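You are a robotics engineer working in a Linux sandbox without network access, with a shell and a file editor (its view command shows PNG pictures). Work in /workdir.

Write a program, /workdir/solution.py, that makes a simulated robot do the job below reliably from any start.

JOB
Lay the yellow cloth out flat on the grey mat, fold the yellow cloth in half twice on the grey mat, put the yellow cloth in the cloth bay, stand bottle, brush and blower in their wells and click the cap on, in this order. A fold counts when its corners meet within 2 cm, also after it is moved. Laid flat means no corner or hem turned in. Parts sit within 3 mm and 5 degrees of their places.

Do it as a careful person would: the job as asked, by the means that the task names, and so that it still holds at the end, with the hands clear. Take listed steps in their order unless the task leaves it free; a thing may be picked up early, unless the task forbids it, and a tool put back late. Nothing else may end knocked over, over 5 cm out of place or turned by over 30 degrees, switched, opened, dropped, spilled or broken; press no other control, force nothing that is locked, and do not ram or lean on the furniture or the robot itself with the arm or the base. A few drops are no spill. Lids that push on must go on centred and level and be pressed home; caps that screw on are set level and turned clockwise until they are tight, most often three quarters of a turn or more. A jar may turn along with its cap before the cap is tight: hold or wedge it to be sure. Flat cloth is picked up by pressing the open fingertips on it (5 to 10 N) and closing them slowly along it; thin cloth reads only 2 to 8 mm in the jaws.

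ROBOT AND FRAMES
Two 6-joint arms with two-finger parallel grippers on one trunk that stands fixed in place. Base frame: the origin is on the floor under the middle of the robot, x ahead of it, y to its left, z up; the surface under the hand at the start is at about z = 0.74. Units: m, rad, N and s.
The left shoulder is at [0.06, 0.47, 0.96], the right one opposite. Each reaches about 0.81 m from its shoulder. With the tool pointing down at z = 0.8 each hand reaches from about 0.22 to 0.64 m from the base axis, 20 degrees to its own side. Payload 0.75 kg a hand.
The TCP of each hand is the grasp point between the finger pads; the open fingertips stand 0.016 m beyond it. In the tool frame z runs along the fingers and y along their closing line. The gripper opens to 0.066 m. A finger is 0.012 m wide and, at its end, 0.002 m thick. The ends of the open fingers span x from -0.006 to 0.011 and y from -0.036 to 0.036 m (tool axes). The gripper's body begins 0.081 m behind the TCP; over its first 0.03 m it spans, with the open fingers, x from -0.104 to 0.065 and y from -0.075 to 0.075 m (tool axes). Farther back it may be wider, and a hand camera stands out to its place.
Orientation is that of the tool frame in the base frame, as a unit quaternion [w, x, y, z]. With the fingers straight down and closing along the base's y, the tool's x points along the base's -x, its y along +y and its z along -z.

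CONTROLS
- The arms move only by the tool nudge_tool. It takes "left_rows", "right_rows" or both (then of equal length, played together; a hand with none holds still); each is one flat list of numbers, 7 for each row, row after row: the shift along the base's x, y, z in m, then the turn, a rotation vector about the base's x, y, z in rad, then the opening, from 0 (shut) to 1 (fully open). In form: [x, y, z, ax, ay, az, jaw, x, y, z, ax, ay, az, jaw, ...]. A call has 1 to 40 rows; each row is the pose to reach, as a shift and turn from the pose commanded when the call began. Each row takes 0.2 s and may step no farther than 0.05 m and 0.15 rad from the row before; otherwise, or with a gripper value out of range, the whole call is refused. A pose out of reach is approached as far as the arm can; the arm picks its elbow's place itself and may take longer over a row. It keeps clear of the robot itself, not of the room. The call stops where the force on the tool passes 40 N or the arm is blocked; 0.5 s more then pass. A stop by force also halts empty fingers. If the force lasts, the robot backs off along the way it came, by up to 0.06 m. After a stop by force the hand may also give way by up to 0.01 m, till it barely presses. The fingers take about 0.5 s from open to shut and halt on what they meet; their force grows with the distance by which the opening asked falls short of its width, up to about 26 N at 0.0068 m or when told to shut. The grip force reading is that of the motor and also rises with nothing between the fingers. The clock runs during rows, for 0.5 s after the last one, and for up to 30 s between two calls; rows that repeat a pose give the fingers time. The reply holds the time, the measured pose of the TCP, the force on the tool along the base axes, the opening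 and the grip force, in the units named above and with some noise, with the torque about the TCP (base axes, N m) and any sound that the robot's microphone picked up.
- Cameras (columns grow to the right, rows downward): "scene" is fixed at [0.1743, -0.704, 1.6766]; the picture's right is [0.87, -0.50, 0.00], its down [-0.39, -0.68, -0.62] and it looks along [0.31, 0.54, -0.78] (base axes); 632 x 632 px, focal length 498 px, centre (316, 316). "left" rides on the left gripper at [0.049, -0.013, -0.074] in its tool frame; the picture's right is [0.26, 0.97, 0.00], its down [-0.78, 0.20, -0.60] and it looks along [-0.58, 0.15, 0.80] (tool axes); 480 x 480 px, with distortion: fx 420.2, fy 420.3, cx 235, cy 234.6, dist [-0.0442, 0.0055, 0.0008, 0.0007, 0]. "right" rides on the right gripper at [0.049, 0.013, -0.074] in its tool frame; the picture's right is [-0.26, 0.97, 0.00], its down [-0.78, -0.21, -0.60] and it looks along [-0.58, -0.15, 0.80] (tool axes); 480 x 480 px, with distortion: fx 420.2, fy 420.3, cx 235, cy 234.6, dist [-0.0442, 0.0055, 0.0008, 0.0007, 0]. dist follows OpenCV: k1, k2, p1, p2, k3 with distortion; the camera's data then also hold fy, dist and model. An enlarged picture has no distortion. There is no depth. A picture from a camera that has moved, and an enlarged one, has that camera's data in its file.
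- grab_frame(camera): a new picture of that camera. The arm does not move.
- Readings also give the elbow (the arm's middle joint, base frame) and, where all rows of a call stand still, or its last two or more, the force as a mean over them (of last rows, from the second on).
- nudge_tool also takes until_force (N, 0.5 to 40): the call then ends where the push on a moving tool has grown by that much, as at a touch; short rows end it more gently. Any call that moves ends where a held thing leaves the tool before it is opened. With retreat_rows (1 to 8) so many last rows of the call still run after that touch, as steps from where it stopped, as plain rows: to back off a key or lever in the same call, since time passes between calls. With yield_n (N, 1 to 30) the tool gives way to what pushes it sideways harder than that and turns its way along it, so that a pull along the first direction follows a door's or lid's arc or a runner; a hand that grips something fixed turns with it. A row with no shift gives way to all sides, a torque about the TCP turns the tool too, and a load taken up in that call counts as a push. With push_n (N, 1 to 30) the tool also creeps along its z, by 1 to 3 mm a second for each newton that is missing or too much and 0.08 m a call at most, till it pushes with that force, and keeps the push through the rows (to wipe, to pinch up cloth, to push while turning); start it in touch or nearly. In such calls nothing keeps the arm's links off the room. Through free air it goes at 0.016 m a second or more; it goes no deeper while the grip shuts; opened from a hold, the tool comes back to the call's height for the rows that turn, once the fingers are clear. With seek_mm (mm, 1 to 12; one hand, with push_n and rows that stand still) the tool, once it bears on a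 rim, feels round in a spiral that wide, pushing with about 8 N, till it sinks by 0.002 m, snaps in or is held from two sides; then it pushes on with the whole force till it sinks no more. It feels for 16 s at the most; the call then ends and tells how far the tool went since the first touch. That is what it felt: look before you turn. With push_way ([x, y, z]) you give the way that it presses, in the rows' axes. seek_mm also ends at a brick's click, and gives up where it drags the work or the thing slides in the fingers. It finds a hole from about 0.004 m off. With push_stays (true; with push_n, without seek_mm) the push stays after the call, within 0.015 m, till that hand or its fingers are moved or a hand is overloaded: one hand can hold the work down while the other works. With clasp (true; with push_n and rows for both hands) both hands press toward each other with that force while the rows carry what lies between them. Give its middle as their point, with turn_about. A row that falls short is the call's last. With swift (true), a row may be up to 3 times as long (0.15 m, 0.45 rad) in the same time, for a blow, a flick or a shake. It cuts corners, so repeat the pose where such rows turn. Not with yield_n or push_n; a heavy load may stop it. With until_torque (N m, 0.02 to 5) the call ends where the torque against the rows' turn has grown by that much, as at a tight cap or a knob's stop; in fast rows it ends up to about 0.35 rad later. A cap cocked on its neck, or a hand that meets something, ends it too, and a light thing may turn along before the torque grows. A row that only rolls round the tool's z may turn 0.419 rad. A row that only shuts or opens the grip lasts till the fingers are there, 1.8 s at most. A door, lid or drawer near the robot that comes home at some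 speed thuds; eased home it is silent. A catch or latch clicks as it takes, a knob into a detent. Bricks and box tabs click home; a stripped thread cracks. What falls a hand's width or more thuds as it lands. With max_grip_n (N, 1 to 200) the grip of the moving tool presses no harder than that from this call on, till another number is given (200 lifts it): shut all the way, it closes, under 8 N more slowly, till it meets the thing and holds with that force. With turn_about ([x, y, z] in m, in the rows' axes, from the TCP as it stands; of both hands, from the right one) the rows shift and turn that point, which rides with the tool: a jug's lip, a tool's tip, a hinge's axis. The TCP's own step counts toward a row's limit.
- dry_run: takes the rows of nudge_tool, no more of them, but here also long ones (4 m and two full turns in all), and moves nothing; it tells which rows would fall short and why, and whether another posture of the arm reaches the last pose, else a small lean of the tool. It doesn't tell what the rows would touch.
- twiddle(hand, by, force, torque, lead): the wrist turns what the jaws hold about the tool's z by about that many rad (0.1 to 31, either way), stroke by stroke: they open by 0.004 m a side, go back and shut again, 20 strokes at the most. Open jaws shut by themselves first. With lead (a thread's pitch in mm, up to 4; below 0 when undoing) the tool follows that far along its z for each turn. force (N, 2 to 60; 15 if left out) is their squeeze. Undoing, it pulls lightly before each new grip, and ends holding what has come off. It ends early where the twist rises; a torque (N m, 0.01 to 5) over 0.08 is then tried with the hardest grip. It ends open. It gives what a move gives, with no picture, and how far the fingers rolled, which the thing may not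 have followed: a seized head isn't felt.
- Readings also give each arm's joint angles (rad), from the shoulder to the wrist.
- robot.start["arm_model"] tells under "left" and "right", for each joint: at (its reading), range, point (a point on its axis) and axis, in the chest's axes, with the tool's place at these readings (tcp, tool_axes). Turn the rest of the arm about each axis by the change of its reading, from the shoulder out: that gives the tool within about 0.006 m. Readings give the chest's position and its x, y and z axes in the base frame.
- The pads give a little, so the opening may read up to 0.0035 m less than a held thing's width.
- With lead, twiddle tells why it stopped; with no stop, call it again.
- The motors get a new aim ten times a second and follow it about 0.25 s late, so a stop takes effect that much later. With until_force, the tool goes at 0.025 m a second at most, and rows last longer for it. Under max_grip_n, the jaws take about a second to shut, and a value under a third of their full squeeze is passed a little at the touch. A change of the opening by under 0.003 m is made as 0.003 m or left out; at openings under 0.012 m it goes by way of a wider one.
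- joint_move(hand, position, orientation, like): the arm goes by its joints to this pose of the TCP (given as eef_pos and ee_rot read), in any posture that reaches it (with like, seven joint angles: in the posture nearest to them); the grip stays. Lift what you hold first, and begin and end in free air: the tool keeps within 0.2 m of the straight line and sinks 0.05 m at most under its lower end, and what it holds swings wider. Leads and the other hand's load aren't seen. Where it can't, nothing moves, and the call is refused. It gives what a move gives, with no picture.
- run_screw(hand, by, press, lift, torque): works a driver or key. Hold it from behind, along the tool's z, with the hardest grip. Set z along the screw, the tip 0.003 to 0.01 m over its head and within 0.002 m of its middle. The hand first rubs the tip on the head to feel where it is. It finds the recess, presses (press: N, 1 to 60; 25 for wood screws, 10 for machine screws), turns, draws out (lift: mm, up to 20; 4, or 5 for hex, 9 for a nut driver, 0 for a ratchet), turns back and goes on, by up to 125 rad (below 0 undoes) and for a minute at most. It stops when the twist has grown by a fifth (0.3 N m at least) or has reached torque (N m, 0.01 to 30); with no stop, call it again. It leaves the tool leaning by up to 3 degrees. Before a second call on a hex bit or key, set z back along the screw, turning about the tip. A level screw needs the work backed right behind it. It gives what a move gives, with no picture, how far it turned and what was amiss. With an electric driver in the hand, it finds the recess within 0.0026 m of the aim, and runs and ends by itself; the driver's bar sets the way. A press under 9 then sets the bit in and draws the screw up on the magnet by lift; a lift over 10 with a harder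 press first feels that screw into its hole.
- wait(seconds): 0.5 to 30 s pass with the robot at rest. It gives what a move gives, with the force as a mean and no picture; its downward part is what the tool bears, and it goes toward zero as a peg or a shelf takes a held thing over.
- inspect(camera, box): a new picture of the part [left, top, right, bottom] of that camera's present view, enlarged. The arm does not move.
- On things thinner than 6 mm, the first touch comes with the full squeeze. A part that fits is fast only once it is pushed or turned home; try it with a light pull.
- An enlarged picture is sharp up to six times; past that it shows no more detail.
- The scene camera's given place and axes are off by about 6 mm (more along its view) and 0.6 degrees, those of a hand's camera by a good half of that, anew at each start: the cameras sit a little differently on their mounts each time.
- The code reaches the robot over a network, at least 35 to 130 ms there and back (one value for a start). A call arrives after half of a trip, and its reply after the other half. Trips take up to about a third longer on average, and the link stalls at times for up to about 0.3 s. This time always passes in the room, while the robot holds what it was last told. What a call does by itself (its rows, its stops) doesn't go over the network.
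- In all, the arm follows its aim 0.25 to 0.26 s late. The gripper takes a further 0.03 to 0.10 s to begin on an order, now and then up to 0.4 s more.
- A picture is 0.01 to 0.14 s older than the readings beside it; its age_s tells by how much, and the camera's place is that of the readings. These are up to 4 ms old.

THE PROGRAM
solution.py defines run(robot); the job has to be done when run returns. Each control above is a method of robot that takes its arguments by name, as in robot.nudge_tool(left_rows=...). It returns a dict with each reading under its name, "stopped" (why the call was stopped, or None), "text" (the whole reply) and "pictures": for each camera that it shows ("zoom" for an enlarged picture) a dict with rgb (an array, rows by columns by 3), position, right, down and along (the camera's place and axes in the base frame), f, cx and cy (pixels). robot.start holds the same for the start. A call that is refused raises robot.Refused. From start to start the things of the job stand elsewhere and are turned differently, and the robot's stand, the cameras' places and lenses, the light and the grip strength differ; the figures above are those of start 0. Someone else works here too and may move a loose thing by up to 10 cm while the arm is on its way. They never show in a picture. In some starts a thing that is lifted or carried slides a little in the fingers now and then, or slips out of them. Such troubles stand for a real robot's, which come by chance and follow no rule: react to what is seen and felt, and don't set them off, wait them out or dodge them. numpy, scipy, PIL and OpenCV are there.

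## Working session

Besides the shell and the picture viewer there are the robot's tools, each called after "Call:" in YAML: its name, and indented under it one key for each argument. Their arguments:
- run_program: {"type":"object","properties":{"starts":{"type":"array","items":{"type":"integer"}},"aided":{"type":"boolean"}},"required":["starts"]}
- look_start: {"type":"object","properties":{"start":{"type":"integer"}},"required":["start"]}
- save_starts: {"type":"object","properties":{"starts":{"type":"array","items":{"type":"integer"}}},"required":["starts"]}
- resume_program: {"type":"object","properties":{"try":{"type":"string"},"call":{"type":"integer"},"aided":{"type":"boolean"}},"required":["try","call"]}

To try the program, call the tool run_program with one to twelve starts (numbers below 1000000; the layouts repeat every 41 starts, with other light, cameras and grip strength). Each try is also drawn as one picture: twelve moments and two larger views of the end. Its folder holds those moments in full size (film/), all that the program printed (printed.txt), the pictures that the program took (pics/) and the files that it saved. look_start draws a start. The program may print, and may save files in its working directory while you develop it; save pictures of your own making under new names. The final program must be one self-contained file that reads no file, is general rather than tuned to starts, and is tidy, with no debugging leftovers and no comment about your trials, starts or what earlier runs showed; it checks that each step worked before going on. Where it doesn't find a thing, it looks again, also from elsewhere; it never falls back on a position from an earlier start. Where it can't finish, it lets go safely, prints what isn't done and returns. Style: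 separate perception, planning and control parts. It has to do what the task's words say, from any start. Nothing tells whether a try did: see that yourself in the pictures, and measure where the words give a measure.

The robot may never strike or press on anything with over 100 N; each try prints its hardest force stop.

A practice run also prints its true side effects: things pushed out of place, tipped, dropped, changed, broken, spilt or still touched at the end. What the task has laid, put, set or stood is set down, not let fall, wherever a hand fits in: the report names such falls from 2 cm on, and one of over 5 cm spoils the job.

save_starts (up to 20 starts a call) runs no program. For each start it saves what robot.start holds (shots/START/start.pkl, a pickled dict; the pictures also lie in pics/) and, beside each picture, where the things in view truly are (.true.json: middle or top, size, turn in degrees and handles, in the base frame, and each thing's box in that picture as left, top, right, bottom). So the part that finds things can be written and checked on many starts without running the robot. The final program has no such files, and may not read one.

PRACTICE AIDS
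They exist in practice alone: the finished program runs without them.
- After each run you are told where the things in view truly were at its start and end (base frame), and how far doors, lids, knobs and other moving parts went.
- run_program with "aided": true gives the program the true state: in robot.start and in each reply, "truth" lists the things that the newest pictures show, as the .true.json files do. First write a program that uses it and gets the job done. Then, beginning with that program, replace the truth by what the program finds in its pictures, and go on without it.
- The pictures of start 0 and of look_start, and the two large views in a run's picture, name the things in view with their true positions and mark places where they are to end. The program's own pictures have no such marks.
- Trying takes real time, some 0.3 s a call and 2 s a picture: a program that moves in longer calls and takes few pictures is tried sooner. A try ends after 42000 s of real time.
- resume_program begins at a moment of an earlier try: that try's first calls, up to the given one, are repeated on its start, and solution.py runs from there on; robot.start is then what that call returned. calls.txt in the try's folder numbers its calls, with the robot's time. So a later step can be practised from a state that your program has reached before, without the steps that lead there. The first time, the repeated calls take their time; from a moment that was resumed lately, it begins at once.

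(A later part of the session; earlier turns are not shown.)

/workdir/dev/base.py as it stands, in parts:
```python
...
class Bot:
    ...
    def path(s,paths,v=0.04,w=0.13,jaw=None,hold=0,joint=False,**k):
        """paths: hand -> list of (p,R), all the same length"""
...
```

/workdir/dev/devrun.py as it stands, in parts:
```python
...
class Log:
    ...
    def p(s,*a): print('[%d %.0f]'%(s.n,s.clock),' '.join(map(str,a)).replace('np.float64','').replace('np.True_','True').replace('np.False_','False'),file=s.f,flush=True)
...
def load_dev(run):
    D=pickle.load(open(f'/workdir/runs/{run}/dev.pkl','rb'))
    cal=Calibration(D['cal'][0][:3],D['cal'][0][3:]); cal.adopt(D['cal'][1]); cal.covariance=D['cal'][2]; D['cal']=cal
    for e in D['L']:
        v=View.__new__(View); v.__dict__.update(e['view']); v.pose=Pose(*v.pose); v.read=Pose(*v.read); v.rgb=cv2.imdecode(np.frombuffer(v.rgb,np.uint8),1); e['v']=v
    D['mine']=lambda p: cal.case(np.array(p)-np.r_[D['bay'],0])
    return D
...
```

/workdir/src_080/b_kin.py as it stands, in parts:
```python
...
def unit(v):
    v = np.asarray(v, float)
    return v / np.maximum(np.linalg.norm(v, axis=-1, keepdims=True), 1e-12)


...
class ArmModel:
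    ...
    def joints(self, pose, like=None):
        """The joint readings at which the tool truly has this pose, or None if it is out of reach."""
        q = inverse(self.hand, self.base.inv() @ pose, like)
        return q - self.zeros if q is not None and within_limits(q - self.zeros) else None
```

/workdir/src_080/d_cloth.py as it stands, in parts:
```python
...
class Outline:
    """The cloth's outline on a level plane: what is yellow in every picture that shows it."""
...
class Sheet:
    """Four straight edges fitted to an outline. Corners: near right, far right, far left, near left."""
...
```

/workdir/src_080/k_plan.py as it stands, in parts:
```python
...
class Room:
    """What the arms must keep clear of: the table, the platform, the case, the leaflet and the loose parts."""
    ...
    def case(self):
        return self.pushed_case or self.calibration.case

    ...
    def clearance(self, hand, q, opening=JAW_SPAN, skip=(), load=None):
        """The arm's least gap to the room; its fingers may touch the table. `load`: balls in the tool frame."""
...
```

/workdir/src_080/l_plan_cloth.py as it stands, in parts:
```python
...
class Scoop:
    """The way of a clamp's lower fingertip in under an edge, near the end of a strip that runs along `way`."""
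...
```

```bash
cd /workdir/dev; cat story.py | head -40; python story.py 080_322 | cut -c1-260 | tail -45
```

```text
import sys,re
for a in sys.argv[1:]:
    run=a.split(':')[0].replace('_','_start'); lo,hi=[float(x) for x in (a.split(':')+['0','9999'])[1:3]] if a.count(':')==2 else (0,9999)
    print('==',a); line=''
    for l in open(f'/workdir/runs/{run}/log.txt'):
        m=re.match(r'\[(\d+) (\d+)\] +(.*)',l)
        if not m or not lo<=float(m[2])<=hi: continue
        t,s=m[2],m[3]
        if s.startswith('pinched'): line+=' pinch '+' '.join('%s%s@%s/%.1f'%(h,c,dd,float(o)*1000) for h,c,dd,o in re.findall(r"'(\w)': \((\d), (\d+), \[.*?\], ([\d.]+)\)",s))
        elif s.startswith('stretched'): line+=' str '+s.split()[1]
        elif s.startswith('outline'):
            m2=re.match(r'outline area ([\d.]+) open ([\d.]+) sides (\[.*?\]) skew (\S+) z (\[.*?\])',s)
            line+=f'\n {t}: A{m2[1]} sk{m2[4]} z{m2[5]}'.replace(', ',',') if m2 else f'\n {t}: A'+s.split()[2]
        elif s.startswith('square'): line+=' '+re.sub(r'square support ([\d.]+) skew (\S+) corners (\[.*?\]) faults (.*)',r'sup\1 q\2 \3 \4',s).replace(', ',',').replace(': ',':')
        elif s.startswith('true corners'): line+=' T'+str([int(b) for a_,b in re.findall(r'\((-?\d+), (\d+)\)',s)]).replace(' ','')
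        elif s.startswith('ears'): line+=' E'+s[5:].replace("'",'').replace(', ',',')
        elif s.startswith(('F1','F2','BAY')): line+=' '+s.replace(', ',',')
        elif s.startswith('ACT'): line+=' => '+('lay'+s[15:].strip('{} ').join(' ' if s[15:].strip('{} ') else '') + s[15:].strip('{} ') if 'spread_once' in s else s[4:].split(' lean')[0])
        elif s.startswith(('spreading','STOP','FAILED')): line+=' !!'+s[:60]
    print(line[1:])
== 080_322
 66: A0.20 pinch l0@24/1.6
 91: A0.31 pinch r0@19/5.8
 112: A0.38 pinch r0@17/1.4 l3@14/4.0 str 242 => lay turned
 156: A0.99 sk-2.2 z[1,9,18,1] sup0.87 q-1.7 [7,1,2,5] {} T[5,9,10,3] pinch l2@24/2.7 r1@20/2.9 => lay
 194: A0.98 sk-1.6 z[3,8,16,6] sup0.87 q-1.5 [6,1,3,11] {48:11} T[5,7,11,7] => draw [32, -4]
 216: A1.00 sk-2.1 z[1,6,17,4] sup0.93 q-1.2 [3,1,4,3] {} T[0,6,12,2] E[] [l124 r87,l95 s104,r49 s72,l88] => unskew -3.3
 237: A0.99 sk-0.3 z[1,4,18,4] sup0.93 q1.8 [2,2,9,4] {} T[3,3,18,4] E[] [l109 r98,l99 s103,r48 s75,l82] pinch l3@132/7.6 r0@143/2.5
 294: A0.50 F1 far/near [-3,2,1] [11,-4,20] sheet [314,158,315,148] 6 excess 8 182 pinch l3@21/2.5 r3@111/2.2
 361: A0.28 F2 max 27 near-far [0,-2,17] sheet [158,184,162,152] 12 excess 31 225 !!FAILED st the cloth's edge is out of reach ['advance_cloth',
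 368: A0.27 F2 max 27 near-far [0,-2,17] sheet [159,172,158,156] 12 excess 19 233 !!FAILED st the cloth's edge is out of reach ['advance_cloth',
 374: A0.27 F2 max 27 near-far [0,-2,17] sheet [159,178,159,154] 13 excess 25 241 !!FAILED st the cloth's edge is out of reach ['advance_cloth',
 381: A0.27 F2 max 27 near-far [0,-2,17] sheet [159,175,159,155] 13 excess 22 249 !!FAILED st the cloth's edge is out of reach ['advance_cloth',
 384: A0.26 pinch r2@104/9.2 => shake_out ([[403, -115, 754], [432, -65, 741], [455, -98, 777], [446, -100, 764]], 0.17)
 414: A0.17 pinch r1@19/8.3
 442: A0.37 pinch r1@20/1.8 l3@39/3.4 str 363 => lay OPP
 497: A0.46 pinch l3@29/3.1 r2@21/2.3 str 248 => lay turned
 543: A0.56 pinch l0@22/3.2 r1@19/0.0 pinch l0@22/3.2 r1@27/4.1 str 249 => lay
 598: A0.90 sk-2.6 z[2,1,26,11] sup0.58 q2.0 [5,21,33,17] {16:21,32:33,48:17,22:21} T[4,20,66,16] => draw [-67, -26]
 622: A0.98 sk2.1 z[3,1,6,12] sup0.89 q0.7 [3,7,3,17] {48:17} T[3,3,6,15] E[] [l92 r93,l146 s109,r81 s83,l94] => draw [49, -8]
 644: A0.98 sk2.3 z[3,1,5,12] sup0.87 q1.0 [4,7,1,18] {48:18} T[3,1,3,16] => sweep left [330, 35] 0.0
```

```bash
cd /workdir; cat src/m_control.py
```

```text
# ======================================================================================================
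# Control: moving the arms and taking pictures
# ======================================================================================================
class Rig:
    """The robot. It follows paths of joint readings, with each joint's aim led by its sag and friction."""
    ROW_TIME, ROW_SHIFT, ROW_TURN, CALL_ROWS = 0.2, 0.048, 0.145, 40
    LEAD = 0.9  # the share of a joint's friction by which its aim leads it

    def __init__(self, robot):
        self.robot = robot
        self.calibration = self.room = None
        self.slack = {hand: np.zeros(6) for hand in HANDS}  # where each aim lies within its joint's friction, -1 to 1
        self.load = {hand: None for hand in HANDS}
        self.sounds = []
        self.read(robot.start)
        self.jaw = {hand: float(np.clip(self.opening[hand] / JAW_SPAN, 0, 1)) for hand in HANDS}

    def read(self, reply):
        self.reply, self.clock = reply, reply["clock"]
        self.listen(reply)
        self.joints = {hand: read_joints(hand, reply) for hand in HANDS}
        if "commanded pose is now the measured one" in (reply.get("stopped") or ""):
            self.slack = {hand: -np.divide(*servo_lead(hand, self.joints[hand])) / self.LEAD for hand in HANDS}
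        self.opening = {hand: reply[hand + "_opening"] for hand in HANDS}
        self.force = {hand: np.array(reply.get(hand + "_mean force", reply[hand + "_wrist_force"])) for hand in HANDS}

    def listen(self, reply):
        if reply.get("heard"):
            self.sounds.append(str(reply["heard"]))

    def arm(self, hand):
        return self.calibration.arm[hand] if self.calibration else ArmModel(hand, np.zeros(18))

    def tool(self, hand):
        return self.arm(hand).tool(self.joints[hand])

    def tip(self, hand):
        return self.tool(hand)(TIP)

    def view(self, camera, picture):
        view = View(camera, picture, self.joints, self.opening)
        if self.calibration:
            view.pose = self.calibration.camera_pose(view)
        return view

    def look(self, camera, box=None):
        if box is None:
            reply = self.robot.grab_frame(camera=camera)
        else:
            reply = self.robot.inspect(camera=camera, box=[int(round(edge)) for edge in box])
        self.listen(reply)
        return self.view(camera, next(iter(reply["pictures"].values())))

    def magnify(self, view, point):
        """An enlarged picture of a point that the camera's last picture shows."""
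        middle = np.clip(view.project(point), 40, view.size - 41)
        return self.look(view.camera, [*(middle - 40), *(middle + 40)])

    def wait(self, seconds):
        self.read(self.robot.wait(seconds=seconds))

    def bend(self, hand):
        """Take an arm out of its fully stretched posture, in which the tool cannot be steered: raise it, then let the forearm down."""
        for step in ([0, -0.45, 0, 0, 0, 0], [0, 0.06, 0.6, 0, -0.25, 0]):
            q = self.joints[hand] + step
            pose, angles = forward(hand, q), q * [SIDE[hand], 1, 1, SIDE[hand], 1, SIDE[hand]]
            self.read(self.robot.joint_move(hand=hand, position=pose.p.tolist(), like=np.insert(angles, 2, 0).tolist(),
                                            orientation=np.roll(Rotation.from_matrix(pose.r).as_quat(), 1).tolist()))

    def aim(self, hand, q):
        sag, friction = servo_lead(hand, q)
        return q + sag + self.LEAD * friction * self.slack[hand]

    def timed(self, paths, speed):
        """The paths at one point a row, eased in and out."""
        costs = []
        for hand, path in paths.items():
            poses = [forward(hand, q) for q in path]
            gaps = np.array([a.gap(b) for a, b in zip(poses, poses[1:])])
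            costs += [gaps[:, 0] / speed, gaps[:, 1] / min(0.65, 8 * speed), np.abs(np.diff(path, axis=0)).max(1) / 0.9]
        clock = np.r_[0, np.cumsum(np.max(costs, 0) / self.ROW_TIME + 1e-6)]
        ramp = 2.5 if speed > 0.06 else 1.0
        for count in range(1, 2000):
            pace = np.minimum(1, np.minimum(np.arange(count) + 1, count - np.arange(count)) / ramp)
            if pace.sum() >= clock[-1]:
                break
        places = np.interp(np.cumsum(pace) / pace.sum() * clock[-1], clock, np.arange(len(clock)))
        return {hand: resample(path, places) for hand, path in paths.items()}

    def play(self, tracks, jaws=None, **options):
        """Send the hands through joint readings, one a row. `jaws`: an opening for each row, by hand."""
        count = len(next(iter(tracks.values())))
        aims = {}
        for hand, track in tracks.items():
            last = self.joints[hand]
            aims[hand] = [np.r_[self.aim(hand, last), self.jaw[hand]]]
            for q, jaw in zip(track, (jaws or {}).get(hand, [self.jaw[hand]] * count)):
                self.slack[hand] = np.clip(self.slack[hand] + (q - last) / 0.0012, -1, 1)
                aims[hand].append(np.r_[self.aim(hand, q), jaw])
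                last = q
        places = [0.0]
        for k in range(count):
            gaps = np.array([forward(hand, rows[k]).gap(forward(hand, rows[k + 1])) for hand, rows in aims.items()])
            pieces = int((gaps / [self.ROW_SHIFT, self.ROW_TURN]).max()) + 1
            places += list(k + np.arange(1, pieces + 1) / pieces)
        aims = {hand: resample(rows, places) for hand, rows in aims.items()}
        for first in range(0, len(places) - 1, self.CALL_ROWS):
            rows = {}
            for hand, part in aims.items():
                origin = forward(hand, part[first])
                rows[hand] = [(pose.p - origin.p, rot_log(pose.r @ origin.r.T), row[6])
                              for row in part[first + 1:first + 1 + self.CALL_ROWS] for pose in [forward(hand, row)]]
            if self.send(rows, **options):
                break
        return self.reply["stopped"]

    def send(self, rows, **options):
        """One call with rows of (shift, turn, opening) by hand. Gives why it was stopped, or None."""
        flat = {hand + "_rows": [float(v) for shift, turn, jaw in part for v in (*shift, *turn, np.clip(jaw, 0, 1))]
                for hand, part in rows.items()}
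        self.read(self.robot.nudge_tool(**flat, **options))
        for hand, part in rows.items():
            self.jaw[hand] = float(part[-1][2])
        return self.reply["stopped"]

    def follow(self, paths, speed=0.2, hold=0, jaws=None, **options):
        """Follow paths together; `jaws` are openings taken up on the way."""
        tracks = {hand: np.vstack([track] + [track[-1]] * hold) for hand, track in self.timed(stretch_paths(paths), speed).items()}
        rows = {hand: [jaw] * len(tracks[hand]) for hand, jaw in (jaws or {}).items()}
        return self.play(tracks, rows, **options)

    def glide(self, poses, speed=0.15, **options):
        """Move along straight lines. `poses`: for each hand a list of the same length."""
        last, counts = {hand: self.tool(hand) for hand in poses}, []
        for stage in zip(*poses.values()):
            counts.append(max(steps_between(last[hand], pose) for hand, pose in zip(poses, stage)))
            last = dict(zip(poses, stage))
        paths = {hand: straight_path(self.arm(hand), self.joints[hand], way, counts) for hand, way in poses.items()}
        if any(path is None for path in paths.values()):
            raise Failed("a pose is out of reach")
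        return self.follow(paths, speed, **options)

    def shift(self, shifts, speed, jaws=None):
        """Shift each hand by the first of its shifts that it can reach; failing that, as far as the arm gets."""
        poses = {hand: next(([pose] for by in options for pose in [self.tool(hand).shifted(by)]
                             if straight_path(self.arm(hand), self.joints[hand], [pose]) is not None), None)
                 for hand, options in shifts.items()}
        try:
            if None not in poses.values():
                return self.glide(poses, speed, jaws=jaws)
        except Failed:
            pass
        return self.send({hand: [(t * options[0], LEVEL, (jaws or self.jaw)[hand]) for t in np.linspace(0.2, 1, 5)]
                          for hand, options in shifts.items()})

    def withdraw(self, hands, by=0.055):
        """Draw the hands back along their fingers, and towards their shoulders if reach demands it."""
        self.shift({hand: [by * (share * unit(at_height(SHOULDER[hand] - tool.p, 0)) - tool.r[:, 2]) for share in np.arange(0, 1.6, 0.2)]
                    for hand in hands for tool in [self.tool(hand)]}, 0.08)

    def route(self, goals):
        """Stages of paths to the goals: both hands at once if they pass each other, else one after the other."""
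        choices = [tee(free_paths(self.room, hand, self.joints[hand], goal, self.opening[hand], self.load[hand]), 1)[0]
                   for hand, goal in goals.items()]
        least = min(0.02, self.room.arms_apart(self.joints) - 0.003, self.room.arms_apart({**self.joints, **goals}) - 0.003)
        for count in (1, None):
            for paths in product(*(islice(copy(choice), count) for choice in choices)):
                paths = dict(zip(goals, paths))
                for groups in ([list(goals)], [[hand] for hand in goals], [[hand] for hand in reversed(goals)]):
                    joints, stages, gap = dict(self.joints), [], np.inf
                    for group in groups:
                        stages.append(stretch_paths({hand: paths[hand] for hand in group}))
                        for step in zip(*stages[-1].values()):
                            joints.update(zip(group, step))
                            gap = min(gap, self.room.arms_apart(joints))
                    if gap >= least:
                        return stages
        return None

    def travel(self, goals, speed=0.22, jaws=None, **options):
        """Go to joint readings by a free way, if need be by way of the resting poses."""
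        if not goals:
            return
        stages = self.route(goals)
        for hand in goals:
            detour = None if stages else self.route({hand: resting_joints(self.room, hand)})
            if detour:
                self.follow(detour[0], speed)
                stages = self.route(goals)
        if not stages:
            raise Failed("the arms have no free way")
        for stage in stages:
            if self.follow(stage, speed, jaws={hand: jaw for hand, jaw in (jaws or {}).items() if hand in stage}, **options):
                raise Failed("an arm was stopped on its way: " + self.reply["stopped"])

    def settle(self, poses, within=0.001, tries=4):
        """Correct the hands' poses in free air until they are there."""
        for _ in range(tries):
            goals = {hand: self.arm(hand).joints(pose, self.joints[hand]) for hand, pose in poses.items()
                     if np.dot(self.tool(hand).gap(pose), [1, 0.06]) > within}
            goals = {hand: np.array([q, q]) for hand, q in goals.items() if q is not None}
            if not goals:
                break
            self.play(goals)

    def grip(self, jaws, rows=1, **options):
        """Bring the jaws to these openings, evenly over so many rows, with the arms still."""
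        return self.send({hand: [(np.zeros(3), np.zeros(3), value) for value in np.linspace(self.jaw[hand], jaw, rows + 1)[1:]]
                          for hand, jaw in jaws.items()}, **options)

    def sight(self, targets, distance, **how):
        """Pictures of a target from each named hand."""
        goals = {}
        for hand, target in targets.items():
            others = {**self.joints, **goals} if goals or len(targets) == 1 else None
            goal = plan_view(self.room, hand, target, distance, others, load=self.load[hand], **how)
            if goal is not None:
                goals[hand] = goal
        return self.look_from(goals)

    def look_from(self, goals):
        """Take the hands to these joint readings, and a picture from each."""
        self.travel(goals, hold=1, jaws={hand: 1.0 for hand in goals if self.load[hand] is None})
        return [self.learn(hand) for hand in goals]

    def learn(self, hand):
        """A picture from a hand. As long as the case is untouched, it also improves the calibration."""
        view = self.look(hand)
        if self.room.pushed_case is None:
            self.calibration.add(view)
        return view

    def rest(self, *hands):
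        self.travel({hand: resting_joints(self.room, hand) for hand in hands})
```

```bash
cd /workdir; cat src/d_cloth.py
```

```text
# ======================================================================================================
# Perception: the leaflet and the cloth
# ======================================================================================================
def ground_grid(corner, shape, cell, z):
    return at_height(np.asarray(corner) + cell * np.stack(np.indices(shape), -1), z)


def top_view(view, ground, arms):
    """The colours that a picture has at these points, and where it shows them unhidden by the robot."""
    pixels = view.project(ground)
    clear = view.shows(ground, 2) & (sample(robot_mask(view, arms).astype(np.float32), pixels) < 0.01)
    return sample(view.colours(), pixels), clear


def is_yellow(colours):
    red, blue = colours[..., 0], colours[..., 1]
    return (blue < -0.36) & (red > -0.08) & (red < 0.45)


def far_corner(view, guess, way, outward):
    """The strip's far corner near a guess, as a hand sees it past the cloth that it holds; or None."""
    along, out = np.meshgrid(np.arange(-0.03, 0.03, 0.001), np.arange(-0.02, 0.04, 0.001))
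    ground = at_height(guess + along[..., None] * way + out[..., None] * outward, TABLE + 0.005)
    cloth = ndimage.binary_opening(is_yellow(sample(view.colours(), view.project(ground))) & view.shows(ground, 2))
    if cloth.sum() < 30:
        return None
    side = np.percentile(np.where(cloth, out, -1).max(0)[cloth.any(0)], 70)
    cloth &= out > side - 0.02
    return guess + side * outward + np.median(np.where(cloth, along, -1).max(1)[cloth.any(1)]) * way


def find_leaflet(views, calibration):
    """The frame at the middle of the leaflet's foot, with x into the leaflet; None if it is not seen."""
    cell, corner, shape = 0.005, np.array([-0.05, -0.6]), (120, 240)
    ground = calibration.mat(ground_grid(corner, shape, cell, TABLE))
    white, seen = np.zeros(shape, np.float32), np.zeros(shape, np.float32)
    for view in views:
        colours, clear = top_view(view, ground, calibration.arm)
        table = table_colour(colours[clear])
        if table is not None:
            red, blue, light = (colours - table).transpose(2, 0, 1)
            white += clear & (red > 0.1) & (blue < -0.1) & (blue > -0.6) & (light > 0.05)
            seen += clear
    white /= np.maximum(seen, 1)
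    local = ground_grid(-cell * np.array([20, 52]), (41, 105), cell, 0.0)
    best = (0.25, None)
    for yaw in np.radians(np.arange(-24, 25, 1.0)):
        x, y = (local @ rot_z(yaw))[..., :2].transpose(2, 0, 1)
        pattern = np.where((x > -0.02) & (x < 0.015) & (np.abs(y) < LEAFLET_HALF + 0.03), -1.0, 0.0)
        pattern[(x > 0) & (x < 0.015) & (np.abs(y) < LEAFLET_HALF)] = 1
        scores = cv2.matchTemplate(white, pattern.astype(np.float32), cv2.TM_CCORR) / (pattern > 0).sum()
        if scores.max() > best[0]:
            index = np.array(np.unravel_index(scores.argmax(), scores.shape))
            best = (scores.max(), calibration.mat @ Pose(at_height(corner + cell * (index + [20, 52]), 0.0), rot_z(yaw)))
    return best[1]


class Tip:
    """A point where the cloth's outline turns sharply; `angles` are taken over 12, 30 and 70 mm of the outline."""

    def __init__(self, index, point, out, angles):
        self.index, self.point, self.out, self.angles = index, point, out, angles
        near, middle, far = np.degrees(angles)
        self.square = near < 125 and abs(middle - 90) < 22 and far > 65
        sharp = np.clip((150 - near) / 45, 0.1, 1)
        self.score = sharp * np.clip((135 - middle) / 35, 0.05, 1) * np.clip((150 - far) / 50, 0.2, 1)
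        self.depth = np.interp(middle, [50, 80], [0.014, 0.018])  # how far in it is pinched, and with what opening
        self.opening = np.clip(2 * self.depth * np.tan(min(angles[1], 2.0) / 2) + 0.016, 0.028, 0.046)


class Outline:
    """The cloth's outline on a level plane: what is yellow in every picture that shows it."""
    CELL, CORNER, SHAPE = 0.002, np.array([0.17, -0.75]), (360, 720)

    def __init__(self, views, calibration, z=TABLE + 0.002, detail=None):
        """With `detail`, only the surroundings of that point are traced, on a finer grid."""
        if detail is not None:
            self.CELL, self.CORNER, self.SHAPE = 0.0005, detail[:2] - 0.04, (160, 160)
        ground = ground_grid(self.CORNER, self.SHAPE, self.CELL, z)
        on_table = calibration.mat.inv()(ground)[..., 0] > -MAT_HALF - 0.022
        seen, cloth, vivid = np.zeros(self.SHAPE, bool), on_table, np.zeros(self.SHAPE, bool)
        for view in views:
            colours, clear = top_view(view, ground, calibration.arm)
            yellow = is_yellow(colours)
            seen, cloth, vivid = seen | clear, cloth & (yellow | ~clear), vivid | (clear & yellow & (colours[..., 1] < -0.7))
        labels, count = ndimage.label(ndimage.binary_closing(cloth & seen))
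        sizes = ndimage.sum(vivid, labels, np.arange(1, count + 1))
        self.found = count > 0 and sizes.max() > 25
        if not self.found:
            return
        self.mask = ndimage.binary_fill_holes(labels == sizes.argmax() + 1)
        self.area = self.mask.sum() * self.CELL ** 2
        self.centre = ground[self.mask].mean(0)
        contours = cv2.findContours(self.mask.astype(np.uint8), cv2.RETR_EXTERNAL, cv2.CHAIN_APPROX_NONE)[0]
        cells = max(contours, key=len)[:, 0, ::-1]
        rim = ndimage.gaussian_filter1d(cells.astype(float), 0.8, axis=0, mode="wrap")
        lengths = np.r_[0, np.cumsum(norm(np.diff(np.vstack([rim, rim[:1]]), axis=0)))]
        rim = resample(np.vstack([rim, rim[:1]]), np.interp(np.arange(0, lengths[-1], 1.0), lengths, np.arange(len(lengths))))
        self.known = ~ndimage.binary_dilation(~seen, iterations=3)[tuple(np.round(rim).astype(int).T)]
        self.points = at_height(self.CORNER + self.CELL * rim, TABLE)
        self.angles = [self.inner_angles(reach) for reach in (0.012, 0.03, 0.07)]
        self.tips = self.find_tips()

    def inner_angles(self, reach):
        steps = int(round(reach / self.CELL))
        back, on = (unit(np.roll(self.points, s, 0) - self.points) for s in (steps, -steps))
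        return np.arctan2(np.cross(on, back)[:, 2], (on * back).sum(1)) % (2 * np.pi), back, on

    def tip_at(self, index):
        _, back, on = self.angles[1]
        return Tip(index, self.points[index], -unit(back[index] + on[index]), [angles[0][index] for angles in self.angles])

    def find_tips(self):
        near, middle, _ = (angles[0] for angles in self.angles)
        turn = near + 0.5 * middle
        clear = ndimage.minimum_filter1d(self.known, 7, mode="wrap")
        peaks = (turn == ndimage.minimum_filter1d(turn, 17, mode="wrap")) & (near < 2.55) & (middle < 2.6) & clear
        return [self.tip_at(index) for index in np.flatnonzero(peaks)]

    def tip_near(self, point):
        """The best tip near a point, or else the nearest place on the outline."""
        near = [tip for tip in self.tips if norm(tip.point - at_height(point, TABLE)) < 0.04]
        return max(near, key=lambda tip: tip.score) if near else self.tip_at(norm(self.points - point).argmin())

    def tip_towards(self, way):
        return self.tip_near(self.points[(self.points @ way).argmax()])

    def inner(self, margin):
        """The points of the cloth that lie at least this far inside its outline."""
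        return at_height(self.CORNER + self.CELL * np.argwhere(ndimage.distance_transform_edt(self.mask) * self.CELL > margin), TABLE)

    def gaps(self):
        """The middle of each stretch of the outline that no picture showed, the longest first."""
        labels, count = ndimage.label(~self.known)
        stretches = sorted((self.points[labels == k + 1] for k in range(count)), key=len, reverse=True)
        return [stretch.mean(0) for stretch in stretches if len(stretch) > 4]

    def offset(self, point, outward, reach=0.02):
        """How far outside of a point the outline runs, over `reach` to each side of it; None if it is not seen there."""
        offsets = (self.points[self.known] - point if self.found else np.zeros((0, 3))) @ np.column_stack([outward, np.cross(UP, outward)])
        near = (np.abs(offsets) < [0.028, reach]).all(1)
        return np.median(offsets[near, 0]) if near.sum() > 0.5 * reach / self.CELL else None

    def corner(self, guess, a, b):
        """Where the edges that face the directions a and b meet, near a guess; None if they are not seen there."""
        offsets = [self.offset(guess - 0.03 * other, outward) for outward, other in ((a, b), (b, a))]
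        return None if None in offsets else guess + offsets[0] * a + offsets[1] * b

    def bluntness(self, corner):
        """The sharpest angle near a corner; None if it is not all seen. A turned-in corner leaves two blunt ones."""
        near = norm(self.points - corner) < 0.024 if self.found else np.zeros(0, bool)
        return self.inner_angles(0.005)[0][near].min() if near.sum() > 20 and self.known[near].all() else None

    def between(self, a, b):
        """The outline from tip a to tip b, counter-clockwise."""
        return np.roll(self.points, -a.index, 0)[:(b.index - a.index) % len(self.points) + 1]


class Sheet:
    """Four straight edges fitted to an outline. Corners: near right, far right, far left, near left."""

    def __init__(self, outline):
        points = outline.points[outline.known]
        box = at_height(cv2.boxPoints(cv2.minAreaRect(points[:, :2].astype(np.float32))), TABLE)
        corners = box[np.argsort([bearing(corner - box.mean(0)) for corner in box])]
        for _ in range(3):
            starts, ways = corners, unit(np.roll(corners, -1, 0) - corners)
            offsets = np.einsum("nkj,kj->nk", points[:, None] - starts, np.cross(ways, UP))
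            owner, lines = np.abs(offsets).argmin(1), []
            for k in range(4):
                side = points[owner == k] if (owner == k).sum() > 5 else np.roll(corners, -k, 0)[:2]
                vx, vy, x, y = cv2.fitLine((side[:, :2] * 1000).astype(np.float32), cv2.DIST_HUBER, 1.5, 0.01, 0.001)[:, 0]
                lines.append(np.cross([x / 1000, y / 1000, 1], [vx, vy, 0]))
            meetings = np.cross(np.roll(lines, 1, 0), lines)
            if np.abs(meetings[:, 2]).min() > 0.5:
                corners = at_height(meetings[:, :2] / meetings[:, 2:], TABLE)
        self.corners, self.centre = corners, corners.mean(0)
        self.sides = norm(np.roll(corners, -1, 0) - corners)  # right, far, left, near
        self.across = unit(corners[2] + corners[3] - corners[0] - corners[1])
        self.ahead = np.cross(self.across, UP)
        self.ragged = np.abs(offsets).min(1).max()  # the outline's largest departure from the edges
        self.blunt = np.array([norm(points - corner).min() for corner in corners])  # what each corner lacks

    def excess(self, deep, wide):
        """How far the outline is from that of evenly folded cloth of this size."""
        return max(np.abs(self.sides - [deep, wide, deep, wide]).max(), 1.4 * self.ragged)


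def lies_doubled(outline):
    """Whether the outline is the neat one of folded cloth, which would stay folded between two hands."""
    sheet = Sheet(outline)
    return 0.2 < outline.area / CLOTH_SIDE ** 2 < 0.58 and sheet.ragged < 0.02 and sheet.sides.min() > 0.11


class Square:
    """What the whole cloth would cover, laid along as much of the outline as it can be; it may be a little skew.

    Corners: near right, far right, far left, near left. The rim has 16 places from each corner on."""

    def __init__(self, outline, trusted=np.zeros(3)):
        """The edge that faces the direction `trusted` is preferred."""
        points, middles = outline.points[outline.known] - outline.centre, np.arange(-0.08, 0.08, 0.001)

        def two_edges(angle):
            along = points @ heading(angle) - middles[:, None]
            beyond = np.abs(along) - CLOTH_SIDE / 2 + 0.002
            scores = (np.exp(-(beyond / 0.005) ** 2) * (1 + 0.3 * np.sign(along) * (heading(angle) @ trusted))
                      - np.clip(beyond / 0.008 - 1, 0, 1)).sum(1)
            return scores.max(), angle, middles[scores.argmax()]
        yaw = max(np.radians(np.arange(-45, 45, 1.5)), key=lambda angle: two_edges(angle)[0] + two_edges(angle + np.pi / 2)[0])
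        scores, angles, offsets = np.transpose([max(two_edges(yaw + quarter + more) for more in np.radians(np.arange(-5, 5.1, 0.25)))
                                                for quarter in (0, np.pi / 2)])
        self.support = scores.sum() * outline.CELL / (4 * CLOTH_SIDE)  # the share of its rim that the outline follows
        signs = np.array([[-1, -1], [1, -1], [1, 1], [-1, 1]])
        self.corners = outline.centre + at_height((offsets + CLOTH_SIDE / 2 * signs) @ np.linalg.inv([heading(a)[:2] for a in angles]).T, 0)
        self.corners[:, 2] = TABLE
        self.pose = Pose(self.corners.mean(0), rot_z(angles.mean() - np.pi / 4))
        self.skew = angles[1] - angles[0] - np.pi / 2  # above zero, the near right and far left corners are too far apart
        self.rim = np.linspace(self.corners, np.roll(self.corners, -1, 0), 16, endpoint=False).transpose(1, 0, 2).reshape(-1, 3)
        self.lack = norm(self.rim[:, None] - outline.points).min(1)  # how far each place on the rim is from the cloth

    def faults(self, allowed):
        """The corners, and the worst place of each edge between them, where cloth is lacking."""
        edges = [first + 3 + self.lack[first + 3:first + 14].argmax() for first in (0, 16, 32, 48)]
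        return ([place for place in (0, 16, 32, 48) if self.lack[place] > allowed + 0.001]
                + [place for place in edges if self.lack[place] > allowed and 3 < place % 16 < 13])

    def outward(self, place):
        corner = 16 * (place // 16)
        return unit((self.rim[place] if place == corner else self.rim[corner + 8]) - self.pose.p)
```

```bash
cd /workdir/dev; cat > /tmp/t1.py <<'E'
import sys; sys.path.insert(0,'/workdir/dev')
from lib import *
from devrun import load_dev
import numpy as np
for run in ('080_start322','080_start301','080_start295','080_start311'):
    D=load_dev(run); cal=D['cal']; room=Room(cal); room.leaflet=D['leaflet']; room.leaflet_half=LEAFLET_HALF+0.02
    e=[e for e in D['events'] if e['kind']=='fold' and e['stage']==2][0]
    o=Outline.__new__(Outline); o.points,o.known,o.centre=e['points'],e['known'],e['points'].mean(0); sq=Sheet(o)
    print(run,'mat',cal.mat.p.round(3),'case',room.case.p.round(3),'leaflet',room.leaflet.p.round(3),'corners',sq.corners[:,:2].round(3).tolist())
    corner,inward=sq.corners[0],unit(sq.ahead+sq.across)
    for slant,lean in product((0.15,0.0,0.3,-0.15,-0.3),(0.8,0.7)):
        sc=Scoop(corner,inward,np.cross(inward,UP),.048,.034,lean,slant)
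        out=[]
        for pose in (sc.pose(-0.016,0.003),sc.pose(sc.depth,0.003),sc.hover):
            q=cal.arm['right'].joints(pose)
            out.append(None if q is None else round(1000*room.clearance('right',q,sc.opening)))
        print('  ',slant,lean,out)
E
python /tmp/t1.py 2>&1 | head -60; cat /workdir/src/k_plan.py
```

```text
Traceback (most recent call last):
  File "/tmp/t1.py", line 9, in <module>
    print(run,'mat',cal.mat.p.round(3),'case',room.case.p.round(3),'leaflet',room.leaflet.p.round(3),'corners',sq.corners[:,:2].round(3).tolist())
                                                                             ^^^^^^^^^^^^^^
AttributeError: 'tuple' object has no attribute 'p'
# ======================================================================================================
# Planning: the room and paths through it
# ======================================================================================================
ARM_GAP = 0.03
LEAST_WRIST_BEND = 0.3  # nearer to straight, the wrist would have to spin
LEVEL = np.zeros(3)
AHEAD, LEFTWARD = heading(0), heading(np.pi / 2)


def finger_points(opening):
    """Points on the edges of both fingers, in the tool frame."""
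    tip = np.array([[-0.001, 0, 0.0155], [0.010, 0, 0.0155], [0.010, 0.003, 0.0155], [-0.001, 0.003, 0.0155]])
    root = np.array([[-0.022, 0.005, -0.046], [0.022, 0.005, -0.046], [0.022, 0.027, -0.046], [-0.022, 0.027, -0.046]])
    edges = np.linspace(tip, root, 7)
    points = np.vstack([edges.reshape(-1, 3), (edges[:, 2] + edges[:, 3]) / 2]) + [0, opening / 2, 0]
    return np.vstack([points, points * [1, -1, 1]])


class Room:
    """What the arms must keep clear of: the table, the platform, the case, the leaflet and the loose parts."""

    def __init__(self, calibration):
        self.calibration = calibration
        self.parts, self.bay_filled = {}, False
        self.pushed_case = None  # the case's frame, once it has been touched
        self.leaflet, self.leaflet_half = calibration.mat @ Pose([MAT_HALF - 0.075, 0, 0], np.eye(3)), 0.36

    @property
    def case(self):
        return self.pushed_case or self.calibration.case

    def on_table(self, point):
        """Whether a point is over the part of the table that the job's things can be on."""
        x, y, _ = self.calibration.case.inv()(point)
        before_leaflet = self.leaflet.inv()(point)[0] < 0 or abs(self.leaflet.inv()(point)[1]) > self.leaflet_half
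        return bool(-0.225 < x < 0.32 and -0.36 < y < 0.8 and before_leaflet)

    def distance(self, points, skip=()):
        """How far points are from all but the table."""
        in_case, (x, y, z) = self.case.inv()(points), self.leaflet.inv()(points).T
        before = (z - TABLE) * np.sin(LEAFLET_LEAN) - x * np.cos(LEAFLET_LEAN)
        gaps = [np.maximum(before, np.maximum(z - LEAFLET_TOP, np.abs(y) - self.leaflet_half))]
        if "case" not in skip:
            to_wall = BAY_HALF - np.abs(in_case[:, :2]).max(1)
            outside = np.minimum(box_distance(in_case, CASE_BOX, CASE_TOP), box_distance(in_case, BOARD_BOX, BOARD_TOP))
            gaps.append(np.where((to_wall > 0) & (not self.bay_filled), np.hypot(to_wall, np.maximum(z - CASE_TOP, 0)), outside))
        gaps += [part.distance(points) for name, part in self.parts.items() if name not in skip]
        return np.min(gaps, 0)

    def clearance(self, hand, q, opening=JAW_SPAN, skip=(), load=None):
        """The arm's least gap to the room; its fingers may touch the table. `load`: balls in the tool frame."""
        arm = self.calibration.arm[hand]
        tool = arm.tool(q)
        centres, radii = (column[FINGER_BALLS:-10] for column in robot_balls(arm, q))
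        gaps = [np.minimum(self.distance(centres, skip), centres[:, 2] - TABLE) - radii,
                box_distance(centres, (-1, PLATFORM_FRONT - 0.03, -1, 1), PLATFORM_TOP) - radii,
                self.distance(tool(finger_points(opening)), skip)]
        if load is not None:
            gaps.append(self.distance(tool(load[:, :3]), skip) - load[:, 3])
        return min(gap.min() for gap in gaps)

    def arms_apart(self, joints):
        (a, a_radii), (b, b_radii) = (robot_balls(self.calibration.arm[hand], joints[hand]) for hand in HANDS)
        return (norm(a[:, None] - b[None]) - a_radii[:, None] - b_radii[None]).min()

    def admits(self, hand, pose, opening, margin=0.01, joints=None, **options):
        """The joint readings for a pose that is well within reach and clear, also of the other arm's `joints`."""
        arm = self.calibration.arm[hand]
        q = arm.joints(pose)
        farther = pose.shifted(0.016 * unit(at_height(pose.p - SHOULDER[hand], 0)))
        if q is None or q[4] < LEAST_WRIST_BEND or arm.joints(farther) is None:
            return None
        if joints is not None and self.arms_apart({**joints, hand: q}) < ARM_GAP:
            return None
        return q if self.clearance(hand, q, opening, **options) >= margin else None


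def straight_path(arm, q, poses, counts=None):
    """Joint readings that take the tool from q along straight lines through the poses, or None."""
    path, last = [q], arm.tool(q)
    for k, pose in enumerate(poses):
        count = counts[k] if counts else steps_between(last, pose)
        for t in np.arange(1, count + 1) / count:
            q = arm.joints(last.towards(pose, t), path[-1])
            if q is None or np.abs(q - path[-1]).max() > 0.6:
                return None
            path.append(q)
        last = pose


def steps_between(a, b):
    shift, turn = a.gap(b)
    return int(max(shift / 0.015, turn / 0.06)) + 1


def joint_path(q, goal):
    return np.linspace(q, goal, int(np.abs(goal - q).max() / 0.04) + 2)


def stretch_paths(paths):
    """Resample the hands' paths to one length."""
    count = max(len(path) for path in paths.values())
    return {hand: resample(path, np.linspace(0, len(path) - 1, count)) for hand, path in paths.items()}


def resample(path, places):
    return np.column_stack([np.interp(places, np.arange(len(path)), column) for column in np.transpose(path)])


def free_paths(room, hand, q, goal, opening, load=None):
    """Paths from q to the goal's joints that keep clear of the room, the shortest first."""
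    arm = room.calibration.arm[hand]
    ends = [room.clearance(hand, end, opening, load=load) for end in (q, goal)]
    low = min(arm.tool(end).p[2] for end in (q, goal))
    for height in (0.0, 0.87, 0.93, 1.0, 1.07, 1.14):
        legs = []
        for end in (q, goal):
            pose = arm.tool(end)
            inward = unit(at_height(SHOULDER[hand] - pose.p, 0)) * max(0, height - pose.p[2])
            options = (straight_path(arm, end, [Pose(at_height(pose.p + share * inward, max(pose.p[2], height)), pose.r)])
                       for share in (0, 0.3, 0.7))
            legs.append(next((leg for leg in options if leg is not None), None))
        if legs[0] is None or legs[1] is None:
            continue
        across = joint_path(legs[0][-1], legs[1][-1])
        tight = [(legs[0], min(ends[0], 0.02) - 0.004), (across, min(*ends, 0.035) - 0.003),
                 (legs[1], min(ends[1], 0.02) - 0.004)]
        if (all(room.clearance(hand, step, opening, load=load) >= margin for leg, margin in tight for step in leg)
                and all(arm.tool(step).p[2] >= max(min(low, 0.9) - 0.01, 0.83) for step in across)):
            yield np.vstack([legs[0], across[1:], legs[1][-2::-1]])


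def looking_pose(hand, target, turn, distance):
    """The tool pose with this turn whose camera has the target in the free middle of its picture."""
    mount = CAMERA_MOUNT[hand]
    sight = turn @ mount.r @ unit([-0.03 * SIDE[hand], -0.14, 1])
    return Pose(target - distance * sight - turn @ mount.p, turn)


def plan_view(room, hand, target, distance, joints=None, swing=0.0, tilt=-0.3, roll=0.0, load=None):
    """Joint readings from which the hand's camera sees the target, as nearly as asked as the arm can; or None."""
    options = sorted(((abs(more) + 0.6 * abs(turn) + 5 * nearer, more, turn, nearer) for nearer in (0, 0.06, 0.12)
                      for more in (0, -0.15, 0.15, 0.3, 0.45, 0.6, 0.8, 1.0) for turn in (0, 0.4, -0.4, 0.9, -0.9)))
    for _, more, turn, nearer in options:
        facing = bearing(target - SHOULDER[hand]) + swing + turn
        pose = looking_pose(hand, target, tool_turn(facing, tilt + more, roll), max(distance - nearer, 0.17))
        q = room.admits(hand, pose, JAW_SPAN, 0.035, joints, load=load)
        if q is not None and pose.p[2] > TABLE + 0.06:
            return q
    return None


def resting_joints(room, hand):
    return room.calibration.arm[hand].joints(Pose([0.36, -0.42 * SIDE[hand], 1.07], tool_turn(0.0)))
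```

```bash
cd /workdir/dev; sed -i "s/room.leaflet=D\['leaflet'\]; room.leaflet_half=LEAFLET_HALF+0.02/room.leaflet,room.leaflet_half=D['leaflet']/" /tmp/t1.py; python /tmp/t1.py 2>&1 | head -60; grep -n "FAILED" ../runs/080_start301/log.txt | cut -c1-250
```

```text
Traceback (most recent call last):
  File "/tmp/t1.py", line 9, in <module>
    print(run,'mat',cal.mat.p.round(3),'case',room.case.p.round(3),'leaflet',room.leaflet.p.round(3),'corners',sq.corners[:,:2].round(3).tolist())
                                                                             ^^^^^^^^^^^^^^
AttributeError: 'numpy.ndarray' object has no attribute 'p'
52:[131 258] FAILED spread a pinch came up empty ['tidy', 'lay_anew', 'spread_once', 'pinch_tips']
69:[158 311] FAILED spread the cloth is out of reach ['draw_over', 'draw', 'plan_drag', 'plan_strokes']
74:[163 315] FAILED spread the cloth is out of reach ['draw_over', 'draw', 'plan_drag', 'plan_strokes']
142:[370 610] FAILED st a pose is out of reach ['advance_cloth', 'stow', 'carry', 'glide']
154:[399 658] FAILED st a pose is out of reach ['advance_cloth', 'stow', 'carry', 'glide']
```

```bash
cd /workdir/dev; grep -n "leaflet" devrun.py; grep -n "def dev_resume" -A14 devrun.py
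```

```text
53:        cal=s.rig.calibration; lf=s.rig.room.leaflet
54:        pickle.dump(dict(L=out,cal=(cal.rough,cal.errors,cal.covariance),bay=getattr(s,'bay',None),events=s.events,leaflet=(lf.p,lf.r)),open('dev.pkl','wb'))
65:    d.scene=[v for v in views if v.camera=='scene'][0]; lf=rig.room.leaflet
66:    d.p('doubt',[round(cal.doubt(h,cal.mat([0,.1*-SIDE[h],.78]))*1000,1) for h in HANDS],len(views),len(cal.sightings),'leaflet',r3(cal.mat.inv()(lf.p)),round(np.degrees(bearing(lf.r[:,0]))))
111:    else: D=load_dev(run); cal=D['cal']; d.bay=D['bay']; lf=Pose(*D['leaflet'])
115:    if lf is not None: rig.room.leaflet,rig.room.leaflet_half=lf,LEAFLET_HALF+.02
107:def dev_resume(d,rig,run):
108-    """take the calibration of an earlier try"""
109-    d.rig=rig
110-    if isinstance(run,int): cal=load_cal(run); d.bay=cal.bay; pic=pickle.load(open(f'/workdir/dev/cal_{run}.pkl','rb'))[4]; lf=None
111-    else: D=load_dev(run); cal=D['cal']; d.bay=D['bay']; lf=Pose(*D['leaflet'])
112-    rig.calibration=cal; rig.room=Room(cal)
113-    for h in HANDS:
114-        if d.robot.start[h+'_grasp_force']>5: rig.jaw[h]=0.
115-    if lf is not None: rig.room.leaflet,rig.room.leaflet_half=lf,LEAFLET_HALF+.02
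116-    d.scene=rig.look('scene'); true_parts(d)
117-    if not isinstance(run,int): cal.grey=mat_grey([e['v'] for e in D['L'] if e['stage']=='start'][:12],cal)
118-def watch_parts(d):
119-    def true(n):
120-        t=d.truth.get(FULL[n]); 
121-        return (d.mine(t['centre']),round(t['tilt'],1)) if t else (np.zeros(3),None)
```

```bash
cd /workdir/dev; sed -i "s/room.leaflet,room.leaflet_half=D\['leaflet'\]/room.leaflet=Pose(*D['leaflet']); room.leaflet_half=LEAFLET_HALF+.02/" /tmp/t1.py; python /tmp/t1.py 2>&1 | head -60
```

```text
080_start322 mat [ 0.486 -0.121  0.   ] case [ 0.472 -0.471  0.   ] leaflet [ 0.766 -0.132  0.   ] corners [[0.445, -0.125], [0.602, -0.146], [0.615, 0.037], [0.453, 0.027]]
   0.15 0.8 [26, 26, 58]
   0.15 0.7 [35, 35, 67]
   0.0 0.8 [None, None, None]
   0.0 0.7 [None, None, None]
   0.3 0.8 [26, 26, 58]
   0.3 0.7 [35, 35, 67]
   -0.15 0.8 [26, 26, 58]
   -0.15 0.7 [35, None, 67]
   -0.3 0.8 [26, 26, 58]
   -0.3 0.7 [35, None, 67]
080_start301 mat [ 0.486 -0.118  0.   ] case [ 0.474 -0.468  0.   ] leaflet [ 0.746 -0.118  0.   ] corners [[0.443, -0.119], [0.601, -0.134], [0.612, 0.042], [0.452, 0.049]]
   0.15 0.8 [26, 26, 58]
   0.15 0.7 [35, 35, 67]
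   0.0 0.8 [None, None, None]
   0.0 0.7 [None, 35, None]
   0.3 0.8 [26, 26, 58]
   0.3 0.7 [35, 35, 67]
   -0.15 0.8 [26, 26, 58]
   -0.15 0.7 [35, None, 67]
   -0.3 0.8 [26, 26, 58]
   -0.3 0.7 [35, None, 67]
080_start295 mat [ 0.486 -0.118  0.   ] case [ 0.476 -0.468  0.   ] leaflet [ 0.752 -0.236  0.   ] corners [[0.456, -0.133], [0.629, -0.139], [0.599, 0.034], [0.456, 0.02]]
   0.15 0.8 [26, 26, 58]
   0.15 0.7 [35, 35, 67]
   0.0 0.8 [26, 26, 58]
   0.0 0.7 [35, 35, 67]
   0.3 0.8 [26, 26, 58]
   0.3 0.7 [35, 35, 67]
   -0.15 0.8 [None, None, None]
   -0.15 0.7 [35, 35, 67]
   -0.3 0.8 [26, 26, 58]
   -0.3 0.7 [35, None, 67]
080_start311 mat [ 0.489 -0.067  0.   ] case [ 0.477 -0.417  0.   ] leaflet [ 0.664 -0.043  0.   ] corners [[0.457, -0.14], [0.615, -0.143], [0.599, 0.027], [0.447, 0.015]]
   0.15 0.8 [26, 26, 58]
   0.15 0.7 [35, 35, 67]
   0.0 0.8 [26, 26, 58]
   0.0 0.7 [35, 35, 67]
   0.3 0.8 [26, 26, 57]
   0.3 0.7 [35, 35, 67]
   -0.15 0.8 [None, None, 58]
   -0.15 0.7 [35, 35, 67]
   -0.3 0.8 [26, 26, 58]
   -0.3 0.7 [35, None, 67]
```

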